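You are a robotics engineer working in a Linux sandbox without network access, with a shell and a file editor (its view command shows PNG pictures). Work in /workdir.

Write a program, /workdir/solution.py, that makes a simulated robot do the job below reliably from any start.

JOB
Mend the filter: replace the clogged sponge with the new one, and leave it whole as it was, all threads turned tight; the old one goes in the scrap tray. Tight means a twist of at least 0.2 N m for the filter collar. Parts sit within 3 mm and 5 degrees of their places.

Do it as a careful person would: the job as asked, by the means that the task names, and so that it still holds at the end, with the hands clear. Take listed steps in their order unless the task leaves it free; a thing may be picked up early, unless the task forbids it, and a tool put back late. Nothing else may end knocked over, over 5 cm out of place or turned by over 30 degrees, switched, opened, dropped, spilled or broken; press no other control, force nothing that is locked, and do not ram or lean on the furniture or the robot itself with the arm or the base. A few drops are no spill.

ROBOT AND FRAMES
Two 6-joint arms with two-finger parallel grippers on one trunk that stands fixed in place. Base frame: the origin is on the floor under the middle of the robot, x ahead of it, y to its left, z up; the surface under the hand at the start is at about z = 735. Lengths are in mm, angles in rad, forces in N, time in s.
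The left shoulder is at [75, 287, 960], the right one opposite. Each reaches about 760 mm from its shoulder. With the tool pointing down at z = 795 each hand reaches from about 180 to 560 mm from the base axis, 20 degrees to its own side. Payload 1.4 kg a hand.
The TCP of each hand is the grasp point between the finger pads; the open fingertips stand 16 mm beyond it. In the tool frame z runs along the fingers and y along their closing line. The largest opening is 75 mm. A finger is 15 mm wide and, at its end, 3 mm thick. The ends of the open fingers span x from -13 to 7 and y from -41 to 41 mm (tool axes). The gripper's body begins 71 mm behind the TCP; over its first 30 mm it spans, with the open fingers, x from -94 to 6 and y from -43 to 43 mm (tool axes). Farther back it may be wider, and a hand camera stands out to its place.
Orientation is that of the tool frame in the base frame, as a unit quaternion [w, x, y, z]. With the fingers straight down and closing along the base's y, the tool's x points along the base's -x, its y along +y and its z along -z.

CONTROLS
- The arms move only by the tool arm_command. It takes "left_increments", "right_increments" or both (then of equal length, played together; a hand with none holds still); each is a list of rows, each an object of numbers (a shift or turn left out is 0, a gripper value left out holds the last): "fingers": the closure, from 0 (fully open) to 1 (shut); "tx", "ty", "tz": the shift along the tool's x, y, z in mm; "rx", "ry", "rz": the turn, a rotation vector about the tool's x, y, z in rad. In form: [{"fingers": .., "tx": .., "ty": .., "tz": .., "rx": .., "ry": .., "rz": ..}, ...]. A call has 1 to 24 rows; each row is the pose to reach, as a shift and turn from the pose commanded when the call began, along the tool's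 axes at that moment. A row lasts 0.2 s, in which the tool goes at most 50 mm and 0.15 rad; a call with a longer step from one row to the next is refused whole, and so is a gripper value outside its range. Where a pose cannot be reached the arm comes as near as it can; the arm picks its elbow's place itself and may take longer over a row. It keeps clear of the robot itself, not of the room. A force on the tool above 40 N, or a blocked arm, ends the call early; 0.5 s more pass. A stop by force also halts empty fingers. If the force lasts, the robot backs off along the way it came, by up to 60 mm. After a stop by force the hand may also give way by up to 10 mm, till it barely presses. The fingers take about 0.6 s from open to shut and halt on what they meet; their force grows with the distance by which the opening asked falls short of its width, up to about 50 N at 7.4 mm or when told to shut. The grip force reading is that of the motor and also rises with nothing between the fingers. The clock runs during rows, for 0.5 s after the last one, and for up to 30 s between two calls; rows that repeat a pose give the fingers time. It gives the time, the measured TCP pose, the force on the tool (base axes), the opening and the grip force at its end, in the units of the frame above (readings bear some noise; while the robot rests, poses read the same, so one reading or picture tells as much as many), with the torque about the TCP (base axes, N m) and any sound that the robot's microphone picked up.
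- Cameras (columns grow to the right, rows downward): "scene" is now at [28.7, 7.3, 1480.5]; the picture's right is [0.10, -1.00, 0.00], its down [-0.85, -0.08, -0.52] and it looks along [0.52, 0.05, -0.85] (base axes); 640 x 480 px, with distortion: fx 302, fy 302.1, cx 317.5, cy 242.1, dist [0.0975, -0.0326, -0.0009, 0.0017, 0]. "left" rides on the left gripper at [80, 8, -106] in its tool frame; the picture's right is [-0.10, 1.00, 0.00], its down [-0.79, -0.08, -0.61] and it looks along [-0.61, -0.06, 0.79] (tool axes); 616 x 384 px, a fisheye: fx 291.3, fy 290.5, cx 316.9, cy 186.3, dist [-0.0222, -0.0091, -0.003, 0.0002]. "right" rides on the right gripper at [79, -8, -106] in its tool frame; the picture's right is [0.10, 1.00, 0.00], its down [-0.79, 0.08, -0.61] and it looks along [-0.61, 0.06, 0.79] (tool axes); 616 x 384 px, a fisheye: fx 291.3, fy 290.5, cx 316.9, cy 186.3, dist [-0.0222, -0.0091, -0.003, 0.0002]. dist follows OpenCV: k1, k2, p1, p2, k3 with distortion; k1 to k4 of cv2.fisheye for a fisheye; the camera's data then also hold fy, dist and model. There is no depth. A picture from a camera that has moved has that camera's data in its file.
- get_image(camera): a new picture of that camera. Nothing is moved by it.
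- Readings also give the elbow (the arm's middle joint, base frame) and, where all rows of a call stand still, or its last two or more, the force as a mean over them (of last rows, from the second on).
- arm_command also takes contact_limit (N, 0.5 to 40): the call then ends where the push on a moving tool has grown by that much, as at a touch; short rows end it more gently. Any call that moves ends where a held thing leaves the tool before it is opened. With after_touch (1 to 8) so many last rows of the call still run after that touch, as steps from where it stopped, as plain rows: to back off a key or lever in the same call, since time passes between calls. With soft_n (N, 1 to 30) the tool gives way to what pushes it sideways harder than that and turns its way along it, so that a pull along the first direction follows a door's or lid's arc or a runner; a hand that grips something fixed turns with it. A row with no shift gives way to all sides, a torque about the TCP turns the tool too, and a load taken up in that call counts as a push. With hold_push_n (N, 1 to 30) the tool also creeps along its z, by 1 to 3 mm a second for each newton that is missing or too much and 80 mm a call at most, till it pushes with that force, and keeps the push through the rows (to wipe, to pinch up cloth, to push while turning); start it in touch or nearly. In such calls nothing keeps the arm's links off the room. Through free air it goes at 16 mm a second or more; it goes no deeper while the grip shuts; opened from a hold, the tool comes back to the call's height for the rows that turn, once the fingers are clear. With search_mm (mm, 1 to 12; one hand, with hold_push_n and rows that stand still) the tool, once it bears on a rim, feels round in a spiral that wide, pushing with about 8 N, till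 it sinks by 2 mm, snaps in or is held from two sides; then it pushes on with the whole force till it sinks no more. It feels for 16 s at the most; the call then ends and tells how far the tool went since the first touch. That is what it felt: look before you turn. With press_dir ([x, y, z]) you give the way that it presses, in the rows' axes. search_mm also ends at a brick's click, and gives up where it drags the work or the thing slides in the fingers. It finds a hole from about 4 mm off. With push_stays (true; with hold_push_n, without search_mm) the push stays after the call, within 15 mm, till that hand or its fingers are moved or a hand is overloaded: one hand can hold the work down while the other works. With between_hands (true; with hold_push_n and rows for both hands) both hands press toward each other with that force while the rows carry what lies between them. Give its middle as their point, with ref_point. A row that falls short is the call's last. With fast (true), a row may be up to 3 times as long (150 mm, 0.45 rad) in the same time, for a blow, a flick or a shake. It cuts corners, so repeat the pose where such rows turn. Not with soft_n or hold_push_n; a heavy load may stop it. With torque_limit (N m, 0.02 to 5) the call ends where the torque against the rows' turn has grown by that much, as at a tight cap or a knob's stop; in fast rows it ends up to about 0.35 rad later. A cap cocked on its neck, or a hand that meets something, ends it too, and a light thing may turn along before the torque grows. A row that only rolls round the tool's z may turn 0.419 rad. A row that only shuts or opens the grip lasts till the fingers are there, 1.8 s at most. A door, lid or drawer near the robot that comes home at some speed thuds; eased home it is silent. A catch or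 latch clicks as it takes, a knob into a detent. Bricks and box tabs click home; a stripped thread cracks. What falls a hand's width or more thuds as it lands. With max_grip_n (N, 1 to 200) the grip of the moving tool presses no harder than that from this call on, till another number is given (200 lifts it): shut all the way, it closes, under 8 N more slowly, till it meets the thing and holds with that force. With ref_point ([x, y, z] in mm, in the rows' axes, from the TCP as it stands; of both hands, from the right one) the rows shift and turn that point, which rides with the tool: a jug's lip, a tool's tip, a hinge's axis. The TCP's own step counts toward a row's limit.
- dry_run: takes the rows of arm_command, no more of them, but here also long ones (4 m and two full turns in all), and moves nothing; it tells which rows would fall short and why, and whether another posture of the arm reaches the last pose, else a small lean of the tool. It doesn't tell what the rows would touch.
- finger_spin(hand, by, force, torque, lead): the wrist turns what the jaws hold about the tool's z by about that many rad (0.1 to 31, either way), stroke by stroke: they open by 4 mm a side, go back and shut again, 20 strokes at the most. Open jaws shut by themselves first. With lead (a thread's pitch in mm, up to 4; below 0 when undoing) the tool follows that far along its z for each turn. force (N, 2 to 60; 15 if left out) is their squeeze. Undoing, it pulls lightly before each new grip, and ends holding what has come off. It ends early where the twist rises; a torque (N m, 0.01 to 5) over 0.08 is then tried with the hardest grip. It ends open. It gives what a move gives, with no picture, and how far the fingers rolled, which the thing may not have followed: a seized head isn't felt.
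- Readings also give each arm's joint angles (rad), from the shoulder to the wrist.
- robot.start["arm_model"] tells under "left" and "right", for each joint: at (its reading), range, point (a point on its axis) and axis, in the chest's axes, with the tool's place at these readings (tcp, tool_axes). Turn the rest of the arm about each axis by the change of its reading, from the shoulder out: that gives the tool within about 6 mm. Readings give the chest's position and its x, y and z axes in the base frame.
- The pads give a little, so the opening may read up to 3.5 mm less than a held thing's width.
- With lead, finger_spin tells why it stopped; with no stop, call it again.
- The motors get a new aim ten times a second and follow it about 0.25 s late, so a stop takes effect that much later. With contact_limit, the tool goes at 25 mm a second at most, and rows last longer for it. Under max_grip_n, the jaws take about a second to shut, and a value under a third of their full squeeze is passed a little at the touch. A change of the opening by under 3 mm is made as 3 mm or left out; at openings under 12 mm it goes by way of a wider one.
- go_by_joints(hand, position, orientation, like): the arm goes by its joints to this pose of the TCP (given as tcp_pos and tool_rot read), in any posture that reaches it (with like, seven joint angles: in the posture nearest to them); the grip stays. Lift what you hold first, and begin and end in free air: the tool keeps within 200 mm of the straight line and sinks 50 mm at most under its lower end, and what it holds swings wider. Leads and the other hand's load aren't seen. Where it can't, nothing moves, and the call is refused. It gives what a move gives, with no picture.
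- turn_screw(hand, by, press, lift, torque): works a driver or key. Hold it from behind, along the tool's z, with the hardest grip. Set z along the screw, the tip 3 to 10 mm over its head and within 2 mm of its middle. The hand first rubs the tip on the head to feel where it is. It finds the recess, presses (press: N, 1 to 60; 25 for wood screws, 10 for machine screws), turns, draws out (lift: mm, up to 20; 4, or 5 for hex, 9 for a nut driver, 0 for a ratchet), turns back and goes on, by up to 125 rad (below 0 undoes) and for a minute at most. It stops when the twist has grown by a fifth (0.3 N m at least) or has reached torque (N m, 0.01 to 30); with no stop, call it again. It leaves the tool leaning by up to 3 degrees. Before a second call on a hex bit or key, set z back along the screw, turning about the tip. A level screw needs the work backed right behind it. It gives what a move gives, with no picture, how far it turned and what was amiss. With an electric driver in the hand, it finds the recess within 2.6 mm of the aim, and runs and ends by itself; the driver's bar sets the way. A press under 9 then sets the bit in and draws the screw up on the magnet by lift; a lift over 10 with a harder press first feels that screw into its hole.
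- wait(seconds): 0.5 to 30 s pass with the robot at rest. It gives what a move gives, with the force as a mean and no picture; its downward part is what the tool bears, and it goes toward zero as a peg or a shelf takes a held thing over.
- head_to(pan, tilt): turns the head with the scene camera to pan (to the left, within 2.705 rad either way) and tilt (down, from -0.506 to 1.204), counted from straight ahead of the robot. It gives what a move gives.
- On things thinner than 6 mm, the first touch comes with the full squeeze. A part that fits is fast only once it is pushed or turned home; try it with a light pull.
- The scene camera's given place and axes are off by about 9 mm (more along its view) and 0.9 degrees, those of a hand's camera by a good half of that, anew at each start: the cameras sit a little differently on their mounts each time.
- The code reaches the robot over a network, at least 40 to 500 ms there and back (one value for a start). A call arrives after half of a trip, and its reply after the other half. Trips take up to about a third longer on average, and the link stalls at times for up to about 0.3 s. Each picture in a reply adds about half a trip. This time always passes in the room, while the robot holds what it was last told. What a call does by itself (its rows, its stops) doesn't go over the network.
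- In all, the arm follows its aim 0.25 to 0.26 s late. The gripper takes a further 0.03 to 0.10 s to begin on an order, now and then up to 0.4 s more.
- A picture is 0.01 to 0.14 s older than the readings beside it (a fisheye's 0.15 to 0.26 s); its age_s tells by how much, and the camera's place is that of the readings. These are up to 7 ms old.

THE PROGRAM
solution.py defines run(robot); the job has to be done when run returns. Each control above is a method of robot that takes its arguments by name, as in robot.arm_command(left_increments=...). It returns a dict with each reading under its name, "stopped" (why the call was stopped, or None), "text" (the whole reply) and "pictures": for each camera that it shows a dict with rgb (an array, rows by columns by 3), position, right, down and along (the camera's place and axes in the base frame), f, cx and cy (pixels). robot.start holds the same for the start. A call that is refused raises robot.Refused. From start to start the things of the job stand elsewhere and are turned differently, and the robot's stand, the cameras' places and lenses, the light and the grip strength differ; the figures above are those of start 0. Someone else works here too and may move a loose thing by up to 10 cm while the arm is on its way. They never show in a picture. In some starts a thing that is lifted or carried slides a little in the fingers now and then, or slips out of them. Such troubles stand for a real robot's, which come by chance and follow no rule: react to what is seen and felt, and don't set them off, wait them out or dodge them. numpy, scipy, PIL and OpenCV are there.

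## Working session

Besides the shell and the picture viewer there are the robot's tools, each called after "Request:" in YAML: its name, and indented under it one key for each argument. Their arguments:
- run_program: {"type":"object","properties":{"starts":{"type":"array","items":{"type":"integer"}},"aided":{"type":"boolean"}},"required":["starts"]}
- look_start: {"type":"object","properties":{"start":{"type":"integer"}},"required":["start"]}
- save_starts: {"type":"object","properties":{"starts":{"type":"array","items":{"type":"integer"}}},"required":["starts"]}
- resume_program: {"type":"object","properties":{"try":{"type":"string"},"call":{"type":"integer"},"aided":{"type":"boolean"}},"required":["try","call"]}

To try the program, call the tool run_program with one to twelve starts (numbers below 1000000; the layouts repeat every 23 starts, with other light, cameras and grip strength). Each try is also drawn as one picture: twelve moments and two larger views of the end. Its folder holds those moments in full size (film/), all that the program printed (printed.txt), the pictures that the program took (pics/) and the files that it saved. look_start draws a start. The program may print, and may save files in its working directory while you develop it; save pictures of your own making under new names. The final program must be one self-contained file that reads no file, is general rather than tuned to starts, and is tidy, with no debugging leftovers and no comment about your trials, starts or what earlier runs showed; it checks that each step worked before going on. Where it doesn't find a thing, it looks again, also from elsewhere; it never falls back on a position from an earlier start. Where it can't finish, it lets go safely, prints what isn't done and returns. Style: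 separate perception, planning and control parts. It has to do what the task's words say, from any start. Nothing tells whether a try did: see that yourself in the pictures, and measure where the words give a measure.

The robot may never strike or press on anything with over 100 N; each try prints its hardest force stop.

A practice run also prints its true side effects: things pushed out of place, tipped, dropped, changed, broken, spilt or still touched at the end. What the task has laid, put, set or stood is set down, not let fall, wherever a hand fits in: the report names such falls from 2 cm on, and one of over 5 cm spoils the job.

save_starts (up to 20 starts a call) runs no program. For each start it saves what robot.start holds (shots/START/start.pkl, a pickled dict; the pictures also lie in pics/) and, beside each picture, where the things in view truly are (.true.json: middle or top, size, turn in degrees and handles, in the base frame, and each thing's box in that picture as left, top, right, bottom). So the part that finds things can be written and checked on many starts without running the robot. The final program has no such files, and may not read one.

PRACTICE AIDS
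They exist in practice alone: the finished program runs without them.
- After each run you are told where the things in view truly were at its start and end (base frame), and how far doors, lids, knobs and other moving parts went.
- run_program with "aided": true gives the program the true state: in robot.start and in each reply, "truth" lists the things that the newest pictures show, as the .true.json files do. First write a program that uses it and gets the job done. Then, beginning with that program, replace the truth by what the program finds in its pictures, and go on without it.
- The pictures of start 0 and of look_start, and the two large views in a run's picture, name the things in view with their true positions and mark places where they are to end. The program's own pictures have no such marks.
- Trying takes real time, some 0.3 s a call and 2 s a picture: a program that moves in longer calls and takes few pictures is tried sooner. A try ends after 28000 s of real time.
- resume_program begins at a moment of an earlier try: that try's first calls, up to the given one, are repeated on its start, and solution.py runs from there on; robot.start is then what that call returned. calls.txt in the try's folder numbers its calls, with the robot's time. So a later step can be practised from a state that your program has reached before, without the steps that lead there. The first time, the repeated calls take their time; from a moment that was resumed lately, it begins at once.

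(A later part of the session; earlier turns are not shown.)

```bash
cd /workdir && cat src/f_arm.py src/g_handling.py
```

```text
# =============================================================================
# Control: the arms
# =============================================================================

# How far each joint's command has to lead before friction lets it follow (rad).
DEAD_BAND = np.array([0.008, 0.021, 0.022, 0.022, 0.016, 0.014])
SENSES = np.array(list(itertools.product((-1, 1), repeat=6)))
ROW_SHIFT, ROW_TURN, MAX_ROWS = 45.0, 0.14, 24


class Stopped(Trouble):
    """The robot ended a move early."""


class FellShort(Stopped):
    """It did so because it couldn't reach a pose."""


class Link:
    """The robot's controls, keeping the newest readings."""

    def __init__(self, robot):
        self.robot = robot
        self.readings = dict(robot.start)
        self.sounds = ""
        self.arms = (Arm(self, "left"), Arm(self, "right"))

    def call(self, control, **arguments):
        try:
            reply = getattr(self.robot, control)(**arguments)
        except self.robot.Refused as refusal:
            raise Trouble(f"{control} was refused: {refusal}") from refusal
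        self.readings.update(reply)
        self.sounds += " ".join(re.findall(r"heard:.*", reply["text"]))
        if "time" in reply:
            for arm in self.arms:
                arm.read()
        return reply

    def picture(self, camera):
        return self.call("get_image", camera=camera)["pictures"][camera]

    def play(self, plans, fingers=None, leeway=2, **options):
        """Command the joint angles that plans gives for each arm, in turn.

        A row that falls only a little short is passed over, leeway times at most.
        """
        arms, spaced = list(plans), []
        last = np.array([arm.q + arm.lead for arm in arms])
        for command in np.stack([arm.kinematics.within_limits(plans[arm]) for arm in arms], axis=1):
            steps = [arm.kinematics.forward(a).gap(arm.kinematics.forward(b)) for arm, a, b in zip(arms, last, command)]
            count = int(1.1 * np.max(np.array(steps) / (ROW_SHIFT, ROW_TURN))) + 1
            spaced += list(np.linspace(last, command, count + 1)[1:])
            last = command
        part = np.array_split(spaced, (len(spaced) - 1) // MAX_ROWS + 1)[0]
        rows = {f"{arm.name}_increments": arm.rows(part[:, i], fingers) for i, arm in enumerate(arms)}
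        reply = self.call("arm_command", **rows, **options)
        short = re.search(r"as far as the arm can: row (\d+)(?:.*short by ([\d.]+) mm and ([\d.]+))?", reply["text"])
        done = int(short[1]) if short else len(part)
        for i, arm in enumerate(arms):
            arm.lead = part[done - 1, i] - arm.q
        if reply["stopped"]:
            for arm in self.arms:
                arm.lead = np.zeros(6)
            # Foam that gives way in the grip is taken for lost, though the fingers are still round it.
            lost = re.search(r"row (\d+).*left the tool", reply["stopped"])
            if not lost or arms[0].opening < 30:
                raise Stopped(reply["stopped"])
            done = int(lost[1])
        elif short and not (leeway and short[2] and float(short[2]) <= 6 and float(short[3]) <= 0.04):
            for i, arm in enumerate(arms):
                arm.refused.append(part[done - 1, i])
            raise FellShort("a pose was out of reach")
        if done < len(spaced):
            rest = {arm: np.array(spaced)[done:, i] for i, arm in enumerate(arms)}
            self.play(rest, fingers, leeway - bool(short), **options)


class Arm:
    """One arm: calibrated poses, and moves that make up for its joints' friction."""

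    def __init__(self, link, name):
        start = link.robot.start
        self.link, self.name = link, name
        self.side = 1 if name == "left" else -1
        chest = Pose(start["chest position"], np.array(start["chest axes"]).T)
        self.kinematics = Kinematics(start["arm_model"][name], chest)
        self.offset = np.zeros(6)  # true joint angles minus read ones
        self.shift = np.zeros(3)  # from the arm's own reckoning to the scene's frame
        self.lead = np.zeros(6)  # commanded joint angles minus read ones
        self.load = self.grip = None  # the part that it carries, and the tool in that part's frame
        self.refused = []  # joint angles that the robot wouldn't go to
        self.q = None
        self.read()
        picture = start["pictures"][name]
        axes = np.column_stack([picture["right"], picture["down"], picture["along"]])
        self.nominal_mount = self.tool.inverse() * Pose(picture["position"], Rotation.from_matrix(axes).as_matrix())
        self.mount = self.nominal_mount
        self.finger_shots = [(picture, self.opening)]
        self.sightings = []

    # --- state ---

    def read(self):
        readings = self.link.readings
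        w, x, y, z = readings[f"{self.name}_tool_rot"]
        tool = Pose(readings[f"{self.name}_tcp_pos"], Rotation.from_quat([x, y, z, w]).as_matrix())
        q = self.kinematics.inverse(tool, np.array(readings[f"{self.name}_joint angles"])[self.kinematics.used])[0]
        if self.q is not None:
            self.lead = self.lead - (q - self.q)
        self.q = q
        self.opening = float(readings[f"{self.name}_grip_width"])
        self.torque = np.array(readings[f"{self.name}_ft_torque"])

    def pose_at(self, q):
        return self.kinematics.forward(q + self.offset).shifted(self.shift)

    @property
    def tool(self):
        return self.pose_at(self.q)

    @property
    def load_pose(self):
        return self.tool * self.grip.inverse()

    @property
    def resting(self):
        return np.abs(self.q - REST).max() < 0.1

    def azimuth(self, point):
        return bearing(point - self.kinematics.shoulder)

    def solve(self, pose, seed=None):
        """Read joint angles that put the tool at this pose, and by how much they miss it."""
        q, miss = self.kinematics.inverse(pose.shifted(-self.shift), (self.q if seed is None else seed) + self.offset)
        return q - self.offset, miss

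    def spheres(self, q, opening):
        """Spheres that cover the arm and its load."""
        spheres = self.kinematics.spheres(q + self.offset, opening) + (*self.shift, 0)
        if not self.load:
            return spheres
        rims = [UP * height + radius * heading(yaw) for radius, low, high, _ in self.load.shape
                for height in (low, high) for yaw in np.arange(0, 6.2, np.pi / 4)]
        points = (self.pose_at(q) * self.grip.inverse()).apply(rims + [(0, 0, 0)])
        return np.vstack([spheres, np.column_stack([points, np.zeros(len(points))])])

    def own_room(self, q, opening):
        """How far these joint angles are from being refused, in mm."""
        return min([self.kinematics.own_room(q, opening)] + [45 * np.abs(q - other).max() for other in self.refused])

    def straining(self, force, q):
        """The lead of each joint that makes the tool exert a force (N)."""
        return force @ self.kinematics.jacobian(q + self.offset)[0] / 1000 / STIFFNESS

    # --- the hand's camera ---

    def view(self, floor):
        picture = self.link.picture(self.name)
        if len(self.finger_shots) < 3 and self.opening > 70 and not self.load:
            self.finger_shots.append((picture, self.opening))
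            mount, found = calibrate_mount(self.nominal_mount, self.finger_shots)
            if found > 0.5:
                self.mount = mount
        tool = self.tool
        return View(picture, tool * self.mount, Gripper(tool, self.opening), floor)

    def calibrate(self, pose, lean_error, height_error):
        """Refine the joint offsets from a thing that was just seen at pose and stands upright on the board.

        Returns its pose as the refined arm sees it.
        """
        in_tool = self.tool.inverse() * pose
        self.sightings = self.sightings[-29:] + [(self.q, in_tool, np.array([lean_error, lean_error, height_error]))]

        def misfit(offset):
            rows = [offset / 0.035]
            for age, (q, seen, error) in enumerate(reversed(self.sightings)):
                placed = self.kinematics.forward(q + offset) * seen
                rows.append(np.r_[placed.axis[:2], placed.p[2] - BOARD_Z] / error / (1 + 0.15 * age))
            return np.concatenate(rows)

        for _ in range(4 if len(self.sightings) == 1 else 2):
            here = misfit(self.offset)
            jacobian = np.column_stack([(misfit(self.offset + 1e-4 * e) - here) / 1e-4 for e in np.eye(6)])
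            weighted = jacobian.T / (1 + (here / 3) ** 2)
            self.offset = self.offset - np.linalg.solve(weighted @ jacobian, weighted @ here)
        return self.tool * in_tool

    # --- motion ---

    def rows(self, commands, fingers):
        """Commanded joint angles as the rows of one call."""
        origin = self.kinematics.forward(self.q + self.lead).inverse()
        rows = []
        for command in commands:
            step = origin * self.kinematics.forward(command)
            row = dict(zip(("tx", "ty", "tz", "rx", "ry", "rz"), map(float, np.r_[step.p, rotvec(step.R)])))
            if fingers is not None:
                row["fingers"] = float(np.clip(1 - fingers / FULL_OPENING, 0, 1))
            rows.append(row)
        return rows

    def play(self, commands, fingers=None, **options):
        self.link.play({self: commands}, fingers, **options)

    def trace(self, poses):
        """Joint angles for a run of poses."""
        path = [self.q]
        for pose in poses:
            q, miss = self.solve(pose, path[-1])
            if miss > 3:
                raise Trouble(f"the {self.name} hand can't reach its pose")
            path.append(q)
        return path[1:]

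    def follow(self, path, fingers=None):
        """Run along these joint angles through free air, leading each joint by its dead band."""
        path = np.vstack([self.q, path])
        lead, commands = np.clip(self.lead, -DEAD_BAND, DEAD_BAND), []
        for i in range(1, len(path)):
            ahead = path[min(i + 1, len(path) - 1)] - path[max(i - 2, 0)]
            lead = np.where(np.abs(ahead) > 0.15 * DEAD_BAND, np.sign(ahead) * DEAD_BAND, lead)
            commands.append(path[i] + lead)
        self.play(commands + [commands[-1]] * 2 + [path[-1] + 0.3 * lead], fingers)

    def move(self, pose, pace=25.0, fingers=None):
        """Go straight to a pose, pace mm to a row."""
        origin = self.tool
        shift, angle = origin.gap(pose)
        shares = np.linspace(0, 1, int(max(shift, 250 * angle) / pace) + 2)[1:]
        self.follow(self.trace(origin.toward(pose, share) for share in shares), fingers)

    def retreat(self, way, pace=12.0):
        """Draw the hand away as far along a way as the arm can go."""
        path = [self.q]
        for share in np.linspace(0, 1, int(norm(way) / pace) + 2)[1:]:
            q = self.solve(self.tool.shifted(share * way), path[-1])[0]
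            q[2] = max(q[2], min(self.q[2], LEAST_BEND))
            path.append(q)
        with suppress(FellShort):
            self.follow(path[1:])

    def _descent(self, q):
        """Joint steps for a short way straight down on which every joint slides."""
        shifts, turns = self.kinematics.jacobian(q + self.offset)
        jacobian = np.vstack([shifts, 100 * turns])
        straight = np.linalg.solve(jacobian.T @ jacobian + 300 * np.eye(6), -16 * shifts[2])
        steps = SENSES * np.maximum(SENSES * straight, 1.3 * DEAD_BAND)
        errors = (steps - straight) @ jacobian.T * (1, 1, 0.4, 1, 1, 1)
        return steps[np.linalg.norm(errors, axis=1).argmin()]

    def settle(self, pose, tolerance=1.0, blocked=12.0):
        """Come down on a pose from a little above, all joints sliding, till the readings agree with it.

        A tool that stays more than blocked mm over the pose is taken to rest on something and isn't driven harder.
        """
        goal = self.trace([pose])[0]
        step = self._descent(goal)
        band = np.sign(step) * DEAD_BAND
        for _ in range(3):
            shift, angle = self.tool.gap(pose)
            if shift < tolerance and angle < 0.015 * tolerance:
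                return
            down = np.linspace(goal - step - band, goal + band, 4)
            self.play([down[0], *down, down[-1], down[-1], goal + 0.3 * band])
            if self.tool.p[2] - pose.p[2] < blocked:
                self.lead = 0.3 * band

    def bear(self, path, force):
        """Run along these joint angles while the tool exerts a force."""
        commands = []
        for i, q in enumerate(path):
            ahead = path[min(i + 1, len(path) - 1)] - path[max(i - 1, 0)]
            commands.append(q + np.clip(ahead / 0.3, -DEAD_BAND, DEAD_BAND) + self.straining(force, q))
        self.play(commands + [commands[-1]])

    def relax(self):
        """Take all strain off the joints."""
        self.play([self.q] * 2)

    def set_fingers(self, opening, squeeze=200.0):
        self.play([self.q + self.lead] * 2, opening, max_grip_n=squeeze)


# =============================================================================
# Control: looking, taking and setting down
# =============================================================================

WIDE_REACH = 135.0  # how far from its last place a thing is looked for at first
SOFT_SQUEEZE = 2.0  # N; any harder, and a sponge pinches the post
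FIRST_SQUEEZE = 18.0  # N with which the fingers meet a loose hard part
DRIFT = 14.0  # a thing that shows this near its last place hasn't moved: the arm's reckoning has


class Handler:
    """What both arms can do with any part, with a look before and a check after."""

    def __init__(self, link):
        self.link, self.arms = link, link.arms
        self.scene = Scene()
        self.planner = Planner(self.scene, self.arms)

    # --- getting about ---

    def fold(self):
        for arm in self.arms:
            for goal in (np.r_[arm.q[0], REST[1:]], REST):
                arm.follow(np.linspace(arm.q, goal, int(np.abs(goal - arm.q).max() / 0.11) + 2)[1:], FULL_OPENING)

    def travel(self, arm, goal, opening=None):
        arm.follow(self.planner.route(arm, goal, max(arm.opening, opening or 0.0))[1], opening)
        arm.lead = np.clip(arm.lead, -DEAD_BAND, DEAD_BAND)

    def travel_to(self, arm, tool, opening=None):
        q = self.planner.rate(arm, tool, arm.opening)[1]
        if arm.pose_at(q).gap(tool)[0] > 15:
            raise Trouble(f"the {arm.name} hand can't reach its pose")
        self.travel(arm, arm.kinematics.within_limits(q), opening)

    def rest(self, arm):
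        if not arm.resting:
            self.travel(arm, REST)

    def make_way(self, arm):
        """Put the other arm to rest. If that one is hemmed in, this one gets out of its way first."""
        other = self.planner.other(arm)
        if not (arm.resting or other.resting) and self.planner.route(other, REST, other.opening)[0] > 4:
            self.rest(arm)
        self.rest(other)

    # --- looking ---

    def view(self, arm=None):
        """A new picture by a hand's camera, or else by the head's."""
        floor = self.scene.floor_points(10.0) if self.scene.board else None
        return arm.view(floor) if arm else View(self.link.picture("scene"), floor=floor)

    def survey(self):
        """Find the board and all on it."""
        scene, board = self.scene, None
        pan, tilt = self.link.readings["head pan, tilt"]
        for turned in (0.0, 0.5, -0.5):
            if turned:
                self.link.call("head_to", pan=pan + turned, tilt=tilt)
            board = find_board(self.view())
            if board:
                break
        if board is None:
            raise Trouble("the work board isn't in sight")
        scene.place_board(board)
        view = self.view()
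        for thing in (scene.filter, scene.new_sponge):
            self.spot(view, thing)
        tray = find_tray(view, scene, scene.floor_points(10.0))[0]
        if tray:
            scene.place_tray(tray)

    def spot(self, view, thing):
        """Note where a thing shows in a picture from afar, if it does."""
        body = find_anywhere(view, self.scene, thing)
        if body:
            sight = body.middle - view.pose.p
            height = BOARD_Z + (body.height / 2 if body.pose.standing else body.radius)
            place = body.pose.shifted(sight * (height - body.middle[2]) / sight[2])
            thing.pose = Pose(level(place.p) + UP * BOARD_Z) if body.pose.standing else place
        return body is not None

    def occluders(self, arm, thing):
        other = self.planner.other(arm)
        return (self.scene.solids(thing, self.scene.tray)
                + ([Body(arm.load.shape, arm.load_pose)] if arm.load else [])
                + ([] if other.resting else [Spheres(other.spheres(other.q, other.opening))]))

    def sight(self, arm, thing, reach=10.0, touched=False, view=None):
        """Measure a thing's pose with a hand's camera. Returns the picture, or None if it doesn't show there."""
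        view = view or self.view(arm)
        others, shifts = self.occluders(arm, thing), plane_grid(reach, reach, 3.0 if reach < 40 else 5.0)
        shifts = shifts[self.scene.over_board(thing.middle + shifts, 50.0)]
        body = find_body(view, thing.shape, [thing.pose], shifts, others, 12.0 if reach > 12 else 5.0,
                         detail=thing.detail)
        if body is None and reach > 40:
            body = find_body(view, thing.shape, thing.resting_poses(thing.middle), shifts, others, detail=thing.detail)
        if body is None or abs(body.middle[2] - thing.middle[2]) > 45:
            return None
        if not body.pose.standing:
            thing.pose = body.pose
            return view
        first = not arm.sightings
        seen = arm.calibrate(body.pose, 0.008 if thing is self.scene.filter else 0.03, 1.5)
        pose = Pose(seen.apply(UP * body.seen_height) - UP * body.seen_height)
        error = level(thing.pose.p - pose.p)
        if not touched and thing.pose.standing and norm(error) < (2.8 * DRIFT if first else DRIFT):
            arm.shift, pose = arm.shift + error, pose.shifted(error)
        thing.pose = pose
        view.pose, view.gripper.pose = arm.tool * arm.mount, arm.tool
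        return view

    def resight(self, arm, thing, reach=10.0, touched=False):
        """Measure a thing's pose anew from nearby. If it doesn't show further afield either, it counts as lost."""
        view = self.view(arm)
        for width in (reach, WIDE_REACH):
            if self.sight(arm, thing, width, touched, view):
                return view
        thing.pose = None
        raise Trouble(f"the {thing.name} isn't where it was")

    def look_at(self, arm, target, thing=None, anew=False):
        """Point a hand's camera at a target; with anew, from elsewhere than where it is."""
        self.make_way(arm)
        options = [(cost + 9 * (anew and np.abs(q - arm.q).max() < 0.6), q)
                   for cost, q in self.planner.viewpoints(arm, target, thing)]
        self.travel(arm, cheapest(options, "there is no place to look from"), None if arm.load else FULL_OPENING)

    def nearest_arm(self, target, thing=None):
        """The free arm that has the best view of a point."""
        return cheapest([(cost, arm) for arm in self.arms if not arm.load
                         for cost, _ in self.planner.viewpoints(arm, target, thing)], "there is no place to look from")

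    def inspect(self, arm, thing):
        """Go and measure a thing. If it doesn't show near its last place from two sides, it counts as lost."""
        for anew in (False, True):
            self.look_at(arm, thing.middle, thing, anew)
            view = self.sight(arm, thing, WIDE_REACH)
            if view:
                return view
        thing.pose = None
        raise Trouble(f"the {thing.name} can't be made out")

    def outlooks(self):
        """Pictures of the board: by the head's camera, then by the hands' from several places."""
        for arm in self.arms:
            self.rest(arm)
        yield self.view()
        for x, y in ((-130, -150), (-130, 150), (-230, 0), (0, -230), (0, 230), (-250, -250), (-250, 250)):
            target = self.scene.board.apply((x, y, 20))
            try:
                arm = self.nearest_arm(target)
            except Trouble:
                continue
            self.look_at(arm, target)
            yield self.view(arm)

    def search(self, thing):
        if not any(self.spot(view, thing) for view in self.outlooks()):
            raise Trouble(f"the {thing.name} is nowhere in sight")

    def inspect_tray(self, arm):
        scene = self.scene
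        if arm and scene.tray:
            self.look_at(arm, scene.tray.pose.p, scene.tray)
            if self.sight_tray(self.view(arm), WIDE_REACH):
                return
        scene.tray = None
        for view in self.outlooks():
            tray = find_tray(view, scene, scene.floor_points(10.0))[0]
            if tray:
                return scene.place_tray(tray)
        raise Trouble("the scrap tray is nowhere in sight")

    def sight_tray(self, view, reach):
        scene = self.scene
        tray = find_tray(view, scene, plane_grid(reach, reach, 10.0) + level(scene.tray.pose.p) + UP * BOARD_Z)[0]
        if tray:
            scene.place_tray(tray)
        return tray is not None

    # --- taking ---

    def reach_for(self, arm, part, frame, grip, opening, pinned=False):
        """Bring the open fingers round a part, following it if it has moved. Returns the part's frame.

        A part that is pinned down can't have gone, even if it doesn't show.
        """
        host, look = self.scene.host_of(part), self.sight if pinned else self.resight
        rise = (part.height if frame.standing else part.radius) + TIP_REACH + 18 - ((frame * grip).p - frame.p)[2]
        for _ in range(3):
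            was = frame
            self.travel_to(arm, (frame * grip).shifted(UP * rise), opening)
            look(arm, host, 24.0)
            frame = frame.laid_on(self.facing(part, frame))
            if frame.gap(was)[1] > 0.5 or frame.gap(was)[0] > 45:
                raise Trouble(f"the {part.name} was moved")
            if frame.gap(was)[0] < 15:
                break
        arm.move((frame * grip).shifted(UP * 14), 12.0)
        for _ in range(2):
            arm.settle(frame * grip, 1.5)
            if not self.sight(arm, host, 6.0, touched=True):
                break
            frame = frame.laid_on(self.facing(part, frame))
            if arm.tool.gap(frame * grip)[0] < 2.5:
                break
        return frame

    def facing(self, part, frame):
        """A part's pose, taken from the end that a frame starts at."""
        pose = self.scene.pose_of(part)
        if part.reversible and np.dot(pose.axis, frame.axis) < 0:
            return Pose.along(pose.apply(UP * part.height), -pose.axis)
        return pose

    def clasp(self, arm, part, width=None):
        """Close the fingers: on a sponge to its grip width, on a hard part with all their force."""
        if part.soft:
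            arm.set_fingers(part.grip_width, SOFT_SQUEEZE)
            for _ in range(3):
                if arm.opening > part.grip_width + 0.2:
                    self.link.call("wait", seconds=0.5)
            return
        if part is not self.scene.filter and part not in self.scene.filter.levels:
            with suppress(Stopped):
                arm.set_fingers(0.0, FIRST_SQUEEZE)
        try:
            arm.set_fingers(0.0)
        except Stopped:  # the jolt of the fingers can read as a push on the tool
            arm.set_fingers(0.0)
        if abs(arm.opening - (width or part.grip_width)) > 9:
            raise Trouble(f"the fingers missed the {part.name}")

    def hold(self, arm, part, frame):
        """Note that a hand now carries a part, which it took at frame."""
        in_tool = arm.tool.inverse() * frame
        axis = unit(in_tool.axis * (1, 0, 1))
        centred = Pose(in_tool.p * (1, 0, 1), np.column_stack([np.cross((0, 1, 0), axis), (0, 1, 0), axis]))
        self.scene.filter.remove(part)
        self.scene.carried.add(part)
        arm.load, arm.grip = part, centred.inverse()

    def unload(self, arm):
        arm.load.pose = arm.load_pose
        self.scene.carried.discard(arm.load)
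        arm.load = arm.grip = None

    def still_holds(self, arm, view=None):
        """Whether a hand still has its part. Notes how far that has slid in the fingers."""
        part = arm.load
        if not part.soft and arm.opening < part.grip_width - 12:
            return False
        view = view or self.view(arm)
        body = find_held(view, part, arm.load_pose, arm.opening)
        if body:
            self.hold(arm, part, body.pose)
        return body is not None or not part.soft or fills_fingers(view, part)

    def check_load(self, arm, view=None):
        was = arm.grip
        if not self.still_holds(arm, view):
            raise Trouble(f"the {arm.load.name} slipped out of the fingers")
        if angle_between(arm.grip.axis, was.axis) > 0.45:
            raise Trouble(f"the {arm.load.name} has turned in the fingers")

    def clear_post(self, arm):
        """Lift the carried part till it is well over the post."""
        for _ in range(3):
            short = self.scene.filter.pose.p[2] + POST_TOP + 14 - arm.load_pose.p[2]
            if short > 0:
                arm.move(arm.tool.shifted(UP * (short + 13)), 7.0)
            self.check_load(arm)
            if arm.load_pose.p[2] > self.scene.filter.pose.p[2] + POST_TOP + 12:
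                return
        raise Trouble(f"the {arm.load.name} doesn't come off the post")

    def grasp(self, arm, part, frame, grip):
        """Close a hand on a part that is at about this frame. Returns the frame at which it was found."""
        self.make_way(arm)
        frame = self.reach_for(arm, part, frame.laid_on(self.facing(part, frame)), grip, part.clear_width)
        self.clasp(arm, part)
        return frame

    def take(self, arm, part, grip, frame=None):
        """Pick a part up, from the board or off the post."""
        on_post = part in self.scene.filter.levels
        rise = self.planner.pick_arguments(part)[0]
        frame = frame or cheapest(self.planner.pickups(arm, part, grip), f"the {part.name} is out of reach")
        self.hold(arm, part, self.grasp(arm, part, frame, grip))
        if on_post:
            return self.clear_post(arm)
        way = self.planner.way_out(arm)
        if way.any():
            arm.follow(arm.trace(arm.tool.shifted(UP * 5 + share * way) for share in np.linspace(0, 1, 9)))
        arm.retreat(UP * rise, 7.0)
        self.check_load(arm)

    def rearrange(self, part):
        """Stand up a part that lies, or move one to where it is easier to take."""
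        arm, grip, frame, landing = self.planner.rearrangement(part)
        self.inspect(arm, self.scene.host_of(part))
        self.take(arm, part, grip, frame)
        self.set_down(arm, landing)
        self.resight(arm, part, 40.0, touched=True)

    def fetch(self, part, tilts):
        """Have a hand hold a part so that it can deliver it. Returns that arm and the frame to deliver it in."""
        scene = self.scene
        for _ in range(7):
            arm = self.carrier(part)
            if arm:
                cost, frame = best_of(self.planner.deliveries(arm, part, arm.grip))
                if np.isfinite(cost):
                    return arm, frame
                self.park(arm)
            if scene.pose_of(part) is None:
                self.search(part)
            host, plan = scene.host_of(part), self.planner.transfer(part, tilts)
            arm = plan[0] if plan else self.nearest_arm(host.middle, host)
            self.inspect(arm, host)
            plan = self.planner.transfer(part, tilts)
            if plan is None:
                self.rearrange(part)
                continue
            if plan[0] is not arm:
                self.inspect(plan[0], host)
            self.take(plan[0], part, plan[1])
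        raise Trouble(f"the {part.name} couldn't be picked up")

    def carrier(self, part):
        return next((arm for arm in self.arms if arm.load is part), None)

    # --- setting down ---

    def set_down(self, arm, frame, rise=35.0):
        """Leave the carried part at a frame on the board or in the tray, and draw the hand away."""
        part = arm.load
        self.travel_to(arm, (frame * arm.grip).shifted(UP * rise))
        self.check_load(arm)
        arm.move((frame * arm.grip).shifted(UP * 14), 10.0)
        arm.move((frame * arm.grip).shifted(-UP * 5), 3.0)
        arm.relax()
        arm.set_fingers(part.clear_width)
        self.unload(arm)
        if frame.axis[2] > 0.5:
            part.pose = Pose(level(part.pose.p) + UP * min(frame.p[2], BOARD_Z + TRAY_FLOOR))
        top = max(part.pose.apply(UP * part.height)[2], BOARD_Z + 2 * part.radius)
        arm.retreat(UP * (top + TIP_REACH + 20 - arm.tool.p[2]))

    def park(self, arm):
        """Stand the carried part on a free place of the board."""
        part = arm.load
        self.make_way(arm)
        places = self.planner.parking(arm, part, arm.grip) or self.planner.landings(arm, part, arm.grip, True)
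        self.set_down(arm, cheapest(places, f"there is no room for the {part.name}"))
        self.resight(arm, part, 24.0, touched=True)
```

```bash
cd /workdir && ./py build.py final && ./py lint.py; wc solution.py; cat build.py; cat src/a_geometry.py src/b_vision.py | head -520
```

```text
final 2397 lines
unused const _
unused const _
unused const _
  2396  13450 114992 solution.py
"""build.py final | dev [extra.py ...] [@run:step]"""
import glob,sys,pickle,zlib,base64
src=''.join(open(f).read() for f in sorted(glob.glob('/workdir/src/[a-y]_*.py')))
mode=sys.argv[1] if len(sys.argv)>1 else 'dev'
if mode!='final':
    src+='\n\n'+open('/workdir/harness.py').read()
    for extra in sys.argv[2:]:
        if extra[0]=='@':
            run,step=extra[1:].split(':'); n,blob=pickle.load(open(f'/workdir/runs/{run}/snaps.pkl','rb'))[step]
            src+=f'\nSNAP=({step!r},{n},{base64.b64encode(zlib.compress(blob))!r})\n'; print('resume',run,'call',n)
        else: src+='\n'+open(extra).read()
open('/workdir/solution.py','w').write(src)
print(mode,len(src.split('\n')),'lines')
"""Mends the aquarium filter: swaps its clogged sponge for the new one and puts it together again."""

import itertools
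import re
from contextlib import suppress

import cv2
import numpy as np
from scipy.ndimage import gaussian_filter1d, uniform_filter1d
from scipy.spatial import ConvexHull
from scipy.spatial.distance import cdist
from scipy.spatial.transform import Rotation

# =============================================================================
# Geometry
# =============================================================================

UP = np.array([0.0, 0.0, 1.0])


def unit(v):
    v = np.asarray(v, float)
    return v / (np.linalg.norm(v, axis=-1, keepdims=True) + 1e-12)


def norm(v):
    return float(np.linalg.norm(v))


def turn(vector):
    return cv2.Rodrigues(np.array(vector, float))[0]


def rotvec(matrix):
    return Rotation.from_matrix(matrix).as_rotvec()


def angle_between(a, b):
    return float(np.arctan2(norm(np.cross(a, b)), np.dot(a, b)))


def swing(a, b):
    """The smallest rotation that takes direction a to direction b."""
    return turn(unit(np.cross(a, b)) * angle_between(a, b))


def heading(yaw):
    return np.array([np.cos(yaw), np.sin(yaw), 0.0])


def bearing(v):
    return float(np.arctan2(v[1], v[0]))


def level(v):
    """The horizontal part of v."""
    return np.asarray(v, float) * (1, 1, 0)


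def plane_grid(half_x, half_y, step):
    x, y = np.meshgrid(*(np.arange(-(half // step), half // step + 1) for half in (half_x, half_y)))
    return step * np.column_stack([x.ravel(), y.ravel(), np.zeros(x.size)])


class Pose:
    """A rigid frame: origin p, and axes as the columns of R."""

    def __init__(self, p=(0.0, 0.0, 0.0), R=None):
        self.p = np.array(p, float)
        self.R = np.eye(3) if R is None else np.array(R, float)

    @staticmethod
    def along(p, axis):
        return Pose(p, swing(UP, unit(axis)))

    @staticmethod
    def upright(p, yaw=0.0):
        return Pose(p, turn(UP * yaw))

    @property
    def axis(self):
        return self.R[:, 2]

    @property
    def standing(self):
        return self.axis[2] > 0.9

    def __mul__(self, other):
        return Pose(self.p + self.R @ other.p, self.R @ other.R)

    def inverse(self):
        return Pose(-self.R.T @ self.p, self.R.T)

    def apply(self, points):
        return np.asarray(points, float) @ self.R.T + self.p

    def local(self, points):
        return (np.asarray(points, float) - self.p) @ self.R

    def shifted(self, offset):
        return Pose(self.p + offset, self.R)

    def raised(self, height):
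        """The frame moved along its own z."""
        return self.shifted(self.axis * height)

    def turned(self, rotation, about):
        return Pose(about + rotation @ (self.p - about), rotation @ self.R)

    def laid_on(self, other):
        """The frame moved onto another one's origin and z axis, with as little spin as can be."""
        return Pose(other.p, swing(self.axis, other.axis) @ self.R)

    def toward(self, other, share):
        return Pose(self.p + share * (other.p - self.p), self.R @ turn(share * rotvec(self.R.T @ other.R)))

    def gap(self, other):
        """Distance (mm) and angle (rad) to another pose."""
        return norm(other.p - self.p), norm(rotvec(self.R.T @ other.R))


def box_distance(local, half):
    """Distance from points to a box round the origin; below zero inside it."""
    out = np.abs(local) - half
    return np.linalg.norm(np.maximum(out, 0), axis=1) + np.minimum(out.max(axis=1), 0)


class Box:
    """A solid that can hide things from a camera and be in an arm's way."""

    def __init__(self, pose, half):
        self.pose, self.half = pose, np.array(half, float)

    def hits(self, origin, rays):
        start, local = self.pose.local(origin), rays @ self.pose.R + 1e-9
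        ends = np.array([(side * self.half - start) / local for side in (-1, 1)])
        enter, leave = ends.min(axis=0).max(axis=1), ends.max(axis=0).min(axis=1)
        return np.where((enter <= leave) & (enter > 0), enter, np.inf), None

    def distance(self, points):
        return box_distance(self.pose.local(points), self.half)


class Spheres:
    """Spheres (x, y, z, radius) that can hide things from a camera."""

    def __init__(self, spheres):
        self.centres, self.radii = spheres[:, :3], spheres[:, 3]

    def hits(self, origin, rays):
        along = rays @ (self.centres - origin).T
        aside = ((self.centres - origin) ** 2).sum(axis=1) - along ** 2
        return np.where((aside < self.radii ** 2) & (along > 0), along, np.inf).min(axis=1), None


# =============================================================================
# Perception: pictures, colours and outline fitting
# =============================================================================

# Mean and spread of (red/green, blue/green, brightness) in logs, after balancing on the work board.
COLOURS = {
    "board": ((0.18, -0.32, -0.05), (0.04, 0.07, 0.25)),
    "green": ((-0.70, -0.45, -0.55), (0.30, 0.20, 0.45)),
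    "blue": ((-0.56, 0.37, -0.45), (0.28, 0.15, 0.50)),
    "brown": ((0.19, -0.45, -0.85), (0.07, 0.14, 0.35)),
    "dark": ((0.02, -0.03, -1.05), (0.08, 0.10, 0.45)),
    "pale": ((-0.02, -0.09, -0.08), (0.055, 0.065, 0.35)),
}
CLUTTER = 0.04  # likelihood of a pixel being none of these
# The board's warmth (red less blue), tint (red and blue against green) and brightness before balancing.
BOARD_TONE, BOARD_SPREAD = np.array([0.56, -0.14, 4.85]), np.array([0.22, 0.12, 0.55])
TONE_AXES = np.array([(1, 1, 0), (-1, 1, 0), (0, 0, 1)])
PROBE_DEPTH = 4.5  # colours are compared this far inside and outside an outline


class View:
    """A picture with its camera: projection both ways and per-pixel colour classes."""

    def __init__(self, picture, pose=None, gripper=None, floor=None):
        self.rgb = np.asarray(picture["rgb"]).astype(np.float32)
        self.height, self.width = self.rgb.shape[:2]
        self.focal = np.array([picture["f"], picture.get("fy", picture["f"])], float)
        self.centre = np.array([picture["cx"], picture["cy"]], float)
        self.dist = np.asarray(picture.get("dist", np.zeros(5)), float)
        self.fisheye = picture.get("model") == "fisheye"
        axes = np.column_stack([picture["right"], picture["down"], picture["along"]])
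        self.pose = pose or Pose(picture["position"], axes)
        self.gripper = gripper
        self._balance(floor)
        self._shares = self._clear = None

    def _balance(self, floor):
        """Set all colours off against the board's, which is read at these points on it if enough of them show."""
        logs = np.log(cv2.GaussianBlur(self.rgb, (0, 0), 0.7) + 8.0)
        tone = np.dstack([logs[..., 0] - logs[..., 1], logs[..., 2] - logs[..., 1], logs[..., 1]])
        sample, board = tone[::3, ::3].reshape(-1, 3), BOARD_TONE @ np.linalg.inv(TONE_AXES)
        on_floor = [] if floor is None else [self.sample(tone, self.project(floor)[None])[0]]
        for tones in on_floor + [sample]:
            likely = (np.abs(tones @ TONE_AXES - BOARD_TONE) < BOARD_SPREAD).all(axis=1)
            if likely.sum() > 40:
                board = np.median(tones[likely], axis=0)
                break
        for _ in range(6):
            near = (np.abs(sample - board) < (0.08, 0.09, 0.6)).all(axis=1)
            if near.sum() < 150:
                break
            board = np.median(sample[near], axis=0)
        self.tone = (tone - board + (0.18, -0.32, 0.0)).astype(np.float32)
        self.colour = (self.rgb / np.exp(board[2])).astype(np.float32)

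    def share(self, name):
        """Per pixel, the probability that it shows this colour."""
        if self._shares is None:
            likely = {key: np.exp(-0.5 * (((self.tone - np.float32(mean)) / np.float32(spread)) ** 2).sum(axis=2))
                      for key, (mean, spread) in COLOURS.items()}
            total = sum(likely.values()) + CLUTTER
            self._shares = {key: (value / total).astype(np.float32) for key, value in likely.items()}
        return self._shares[name]

    def free_of(self, solids):
        """Per pixel, 0 on these solids and on the lens's border, and else 1."""
        grid = np.stack(np.meshgrid(np.arange(1.5, self.width, 4), np.arange(1.5, self.height, 4)), axis=-1)
        free, rays = self.shows(grid, 0.0), self.rays(grid.reshape(-1, 2))
        for solid in solids:
            free &= np.isinf(solid.hits(self.pose.p, rays)[0]).reshape(free.shape)
        return cv2.resize(free.astype(np.float32), (self.width, self.height))

    def clear(self):
        """Per pixel, 1 where it shows the room and not the gripper."""
        if self._clear is None:
            self._clear = self.free_of([self.gripper] if self.gripper else [])
        return self._clear

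    def _bend(self, theta):
        k, t2 = self.dist, theta ** 2
        return theta * (1 + t2 * (k[0] + t2 * (k[1] + t2 * (k[2] + t2 * k[3]))))

    def _distort(self, xy):
        k1, k2, p1, p2, k3 = self.dist
        x, y = xy[..., 0], xy[..., 1]
        r2 = np.minimum(x * x + y * y, 3.0)
        gain = 1 + r2 * (k1 + r2 * (k2 + r2 * k3))
        return np.stack([x * gain + 2 * p1 * x * y + p2 * (r2 + 2 * x * x),
                         y * gain + p1 * (r2 + 2 * y * y) + 2 * p2 * x * y], axis=-1)

    def project(self, points):
        local = self.pose.local(points)
        if self.fisheye:
            radial = np.hypot(local[..., 0], local[..., 1]) + 1e-9
            theta = np.minimum(np.arctan2(radial, local[..., 2]), 1.5)
            flat = local[..., :2] * (self._bend(theta) / radial)[..., None]
        else:
            flat = self._distort(local[..., :2] / np.maximum(local[..., 2:], 1.0))
        return flat * self.focal + self.centre

    def rays(self, pixels):
        flat = (np.asarray(pixels, float) - self.centre) / self.focal
        if self.fisheye:
            bent = np.linalg.norm(flat, axis=-1) + 1e-9
            theta = bent.copy()
            for _ in range(6):
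                theta = np.minimum(theta + bent - self._bend(theta), 1.5)
            local = np.concatenate([flat * (np.sin(theta) / bent)[..., None], np.cos(theta)[..., None]], axis=-1)
        else:
            xy = flat.copy()
            for _ in range(8):
                xy += flat - self._distort(xy)
            local = unit(np.concatenate([xy, np.ones_like(xy[..., :1])], axis=-1))
        return local @ self.pose.R.T

    def open_to(self, points, solids):
        """For each point, whether none of the solids stands before it."""
        depth = np.linalg.norm(points - self.pose.p, axis=1)
        return np.all([depth > 0] + [solid.hits(self.pose.p, unit(points - self.pose.p))[0] > depth
                                     for solid in solids], axis=0)

    def shows(self, pixels, margin=4.0):
        pixels = np.asarray(pixels)
        inside = ((pixels > margin) & (pixels < (self.width - 1 - margin, self.height - 1 - margin))).all(axis=-1)
        if self.fisheye:
            inside &= np.linalg.norm(pixels - self.centre, axis=-1) < 292 - margin
        return inside

    @staticmethod
    def sample(image, pixels):
        """The image at a table of pixels; zero outside it."""
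        pixels = np.clip(pixels, -9, 9999).astype(np.float32)
        return np.concatenate([cv2.remap(image, part[..., 0], part[..., 1], cv2.INTER_LINEAR)
                               for part in np.array_split(pixels, len(pixels) // 30000 + 1)])


class Edges:
    """Edge evidence along the outward normals of a predicted outline.

    An edge counts for more if it has the expected colour inside; one of no known colour counts by its contrast.
    """

    STEP = 0.5

    def __init__(self, view, pixels, normals, colours, reach):
        self.pixels, self.normals = pixels, normals
        pad = 8
        count = int(reach / self.STEP) + pad
        offsets = np.arange(-count, count + 1) * self.STEP
        lines = pixels[:, None] + normals[:, None] * offsets[None, :, None]
        tangents = normals[:, None, ::-1] * (1, -1)
        profile = sum(view.sample(view.colour, lines + shift * tangents) for shift in (-1.2, 0, 1.2)) / 3
        slope = gaussian_filter1d(profile, 1.3, axis=1, order=1) / self.STEP
        brightness = uniform_filter1d(profile.mean(axis=2), 11, axis=1) + 0.3
        grey = slope.mean(axis=2, keepdims=True)
        strength = np.sqrt(grey[..., 0] ** 2 + 2.0 * ((slope - grey) ** 2).sum(axis=2)) / brightness
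        own = np.zeros(strength.shape, np.float32)
        for name in set(colours) & set(COLOURS):
            rows = colours == name
            own[rows] = view.sample(view.share(name), lines[rows])
        own = uniform_filter1d(own, 5, axis=1)
        inner, outer = np.roll(own, 5, axis=1), np.roll(own, -5, axis=1)
        inner[~np.isin(colours, list(COLOURS))] = 0.6
        before, after = np.roll(strength, 1, axis=1), np.roll(strength, -1, axis=1)
        peak = (strength >= before) & (strength > after)
        contrast = strength ** 2 / (strength ** 2 + 0.035 ** 2)
        weight = peak * contrast * (0.1 + 0.9 * inner) * (1.0 - 0.9 * outer)
        shift = 0.5 * (before - after) / np.minimum(before - 2 * strength + after, -1e-9)
        weight[:, :pad] = weight[:, -pad:] = 0
        best = np.argsort(-weight, axis=1)[:, :6]
        self.weight = np.take_along_axis(weight, best, axis=1)
        self.offset = offsets[best] + self.STEP * np.clip(np.take_along_axis(shift, best, axis=1), -1, 1)

    def match(self, pixels, blur):
        """For the outline moved to these pixels: the way to its edges, and the belief in each."""
        at = ((pixels - self.pixels) * self.normals).sum(axis=-1)
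        miss = self.offset - at[..., None]
        near = self.weight * np.exp(-0.5 * (miss / blur) ** 2)
        total = near.sum(axis=-1)
        return (near * miss).sum(axis=-1) / (total + 1e-9), total / (total + 0.12)


def cylinder_hits(origin, rays, radius, low, high):
    """Distance along each ray to an upright cylinder round the z axis (inf for a miss)."""
    a = rays[:, 0] ** 2 + rays[:, 1] ** 2 + 1e-12
    b = rays[:, 0] * origin[0] + rays[:, 1] * origin[1]
    root = b * b - a * (origin[0] ** 2 + origin[1] ** 2 - radius ** 2)
    half = np.sqrt(np.maximum(root, 0))
    rise = np.where(np.abs(rays[:, 2]) < 1e-9, 1e-9, rays[:, 2])
    t0, t1 = (low - origin[2]) / rise, (high - origin[2]) / rise
    enter = np.maximum((-b - half) / a, np.minimum(t0, t1))
    leave = np.minimum((-b + half) / a, np.maximum(t0, t1))
    return np.where((root > 0) & (enter <= leave) & (enter > 0), enter, np.inf)


class Body:
    """A stack of cylinders (radius, bottom, top, colour) on one axis, at a pose; it may be squashed along its y."""

    def __init__(self, shape, pose, squash=1.0):
        self.shape, self.pose = list(shape), pose
        self.scale = np.array([1.0, squash, 1.0])
        self.match = 0.0  # how well its colours were found in a picture
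        self.quality = 0.0  # how much of its outline was
        self.seen_height = 0.0  # the mean height of that outline

    @property
    def radius(self):
        return max(radius for radius, _, _, _ in self.shape)

    @property
    def height(self):
        return max(high for _, _, high, _ in self.shape)

    @property
    def middle(self):
        return self.pose.apply(UP * self.height / 2)

    def distance(self, points):
        local = self.pose.local(points)
        radial = np.hypot(local[:, 0], local[:, 1])
        return np.min([box_distance(np.column_stack([radial, local[:, 2] - (low + high) / 2]), (r, (high - low) / 2))
                       for r, low, high, _ in self.shape], axis=0)

    def hits(self, origin, rays):
        """Distance to the body along each ray, and the index of the cylinder that is met."""
        start, local = self.pose.local(origin) / self.scale, rays @ self.pose.R / self.scale
        depths = np.array([cylinder_hits(start, local, r, low, high) for r, low, high, _ in self.shape])
        return depths.min(axis=0), depths.argmin(axis=0)

    def _contours(self, eye, spacing):
        """Rims and flanks as seen from eye: points, tangents, points inside and cylinder indices."""
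        found = []
        for index, (radius, low, high, _) in enumerate(self.shape):
            angles = np.linspace(0, 2 * np.pi, max(12, int(2 * np.pi * radius / spacing)), endpoint=False)
            ring = np.column_stack([np.cos(angles), np.sin(angles), 0 * angles])
            facing = (ring[:, :2] * (eye[:2] - radius * ring[:, :2])).sum(axis=1) > 0
            for end, open_face in ((low, eye[2] < low), (high, eye[2] > high)):
                rim = ring[facing != open_face] if high - low > 0.5 else ring[int(end == low)::2]
                points = rim * radius + UP * end
                found.append((points, np.cross(UP, rim), 0.9 * rim * radius + UP * (0.9 * end + 0.05 * (low + high)),
                              np.full(len(rim), index)))
            distance = np.hypot(eye[0], eye[1])
            if distance > 1.1 * radius and high - low > spacing:
                levels = np.arange(low + spacing / 2, high, spacing)[:, None] * UP
                for side in (-1, 1):
                    flank = radius * heading(np.arctan2(eye[1], eye[0]) + side * np.arccos(radius / distance))
                    found.append((levels + flank, 0 * levels + UP, levels + 0.9 * flank, np.full(len(levels), index)))
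        return [np.concatenate(column) for column in zip(*found)]

    def outline(self, view, others=(), masked=True):
        """Visible colour borders: points in the body's frame, their image normals and inner colours."""
        eye = self.pose.local(view.pose.p)
        *vectors, index = self._contours(eye / self.scale, max(1.5, norm(eye) / 110))
        points, tangents, inside = np.array(vectors) * self.scale
        pixels = view.project(self.pose.apply(points))
        normals = unit(view.project(self.pose.apply(points + 0.1 * tangents)) - pixels)[:, ::-1] * (1, -1)
        normals *= np.sign(((pixels - view.project(self.pose.apply(inside))) * normals).sum(axis=1))[:, None]
        colours = np.array([part[3] for part in self.shape])
        depth = np.linalg.norm(points - eye, axis=1)
        inner_rays, outer_rays = view.rays(pixels - 1.5 * normals), view.rays(pixels + 1.5 * normals)
        inner_depth, inner = self.hits(view.pose.p, inner_rays)
        outer_depth, outer = self.hits(view.pose.p, outer_rays)
        keep = view.shows(pixels) & np.isfinite(inner_depth) & (inner == index)
        keep &= np.isinf(outer_depth) | ((colours[outer] != colours[index]) & (outer_depth > depth - 4))
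        gripper = view.gripper if masked else None
        for other in list(others) + ([gripper] if gripper else []):
            for rays in (inner_rays, outer_rays):
                keep &= other.hits(view.pose.p, rays)[0] > depth
        if gripper:
            keep &= (colours[index] != "dark") | np.isinf(gripper.hits(view.pose.p, outer_rays)[0])
        return points[keep], normals[keep], colours[index][keep]

    def seek(self, view, shifts, others=()):
        """Move the body by the one of these shifts that puts it best on its colours in the picture."""
        points, normals, colours = self.outline(view, masked=False)
        self.match = 0.0
        if len(points) < 12 or not len(shifts):
            return self
        thinned = slice(None, None, len(points) // 90 + 1)
        points, normals, colours = self.pose.apply(points[thinned]), normals[thinned], colours[thinned]
        pixels = view.project(points)
        outward = PROBE_DEPTH * unit(view.rays(pixels + normals) - view.rays(pixels))

        def own_colour(probes, rows):
            found = np.zeros(probes.shape[:2])
            for name in set(colours[rows]):
                columns = colours[rows] == name
                found[:, columns] = view.sample(view.share(name), probes[:, columns])
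            return found

        few = slice(None, None, 6)
        rough = view.project((points - outward)[few] + shifts[:, None])
        shifts = shifts[np.argsort(-(own_colour(rough, few) * view.sample(view.clear(), rough)).sum(axis=1))[:900]]
        inner, outer = (view.project(points + side * outward + shifts[:, None]) for side in (-1, 1))
        shown = view.sample(view.clear(), inner) * view.open_to(
            (points - outward + shifts[:, None]).reshape(-1, 3), others).reshape(inner.shape[:2])
        evidence = own_colour(inner, slice(None)) * (1 - 0.9 * own_colour(outer, slice(None)))
        score = (shown * evidence).sum(axis=1) / np.maximum(shown.sum(axis=1), 0.6 * len(points))
        self.pose, self.match = self.pose.shifted(shifts[score.argmax()]), float(score.max())
        return self

    def snap(self, view, shifts):
        """Move the body by the one of these shifts that puts most of its outline on edges of any colour."""
        points, normals, _ = self.outline(view)
        self.match = 0.0
        if len(points) < 12:
            return self
        thinned = slice(None, None, len(points) // 150 + 1)
        pixels = view.project(self.pose.apply(points[thinned]) + shifts[:, None])
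        inner, outer = (view.sample(view.colour, pixels + side * normals[thinned]) for side in (-2.0, 2.0))
        step = ((inner - outer) ** 2).sum(axis=2) / ((inner + outer).mean(axis=2) + 0.3) ** 2
        score = (step / (step + 0.1 ** 2)).mean(axis=1)
        self.pose, self.match = self.pose.shifted(shifts[score.argmax()]), float(score.max())
        return self

    def fit(self, view, slack, lean, others=()):
        """Move the body onto its outline in the picture.

        slack (mm) and lean (rad) tell how well its place and its axis are known beforehand.
        """
        prior = self.pose
        middle = UP * np.mean([part[2] for part in self.shape])
        scale = view.focal[0] / norm(prior.apply(middle) - view.pose.p)
        reach = float(np.clip(2.0 * slack * scale, 5, 40))
        stiffness = np.diag([slack ** -2] * 3 + [lean ** -2] * 2)
        for blurs in ((reach / 2, reach / 3, reach / 4.5, 2.0), (2.0, 1.5, 1.2), (1.2, 1.0, 0.8)):
            points, normals, colours = self.outline(view, others)
            if len(points) < 12:
                self.quality = 0.0
                return self
            edges = Edges(view, view.project(self.pose.apply(points)), normals, colours, 2 * blurs[0] + 2)
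            for blur in np.repeat(blurs, 3):
                placed, pivot = self.pose.apply(points), self.pose.apply(middle)
                pixels = view.project(placed)
                miss, belief = edges.match(pixels, blur)
                pull = np.column_stack([((view.project(placed + 0.1 * e) - pixels) * normals).sum(axis=1) / 0.1
                                        for e in np.eye(3)])
                tilts = self.pose.R[:, :2]
                jacobian = np.hstack([pull, np.cross(placed - pivot, pull) @ tilts])
                weighted = jacobian.T * belief / max(blur, 1.5) ** 2
                off = np.r_[pivot - prior.apply(middle), np.cross(prior.axis, self.pose.axis) @ tilts]
                step = np.linalg.solve(weighted @ jacobian + stiffness, weighted @ miss - stiffness @ off)
                self.pose = self.pose.turned(turn(tilts @ step[3:]), pivot).shifted(step[:3])
        self.quality, self.seen_height = float(np.sum(belief) / max(len(points), 30)), float(points[:, 2].mean())
        return self
```

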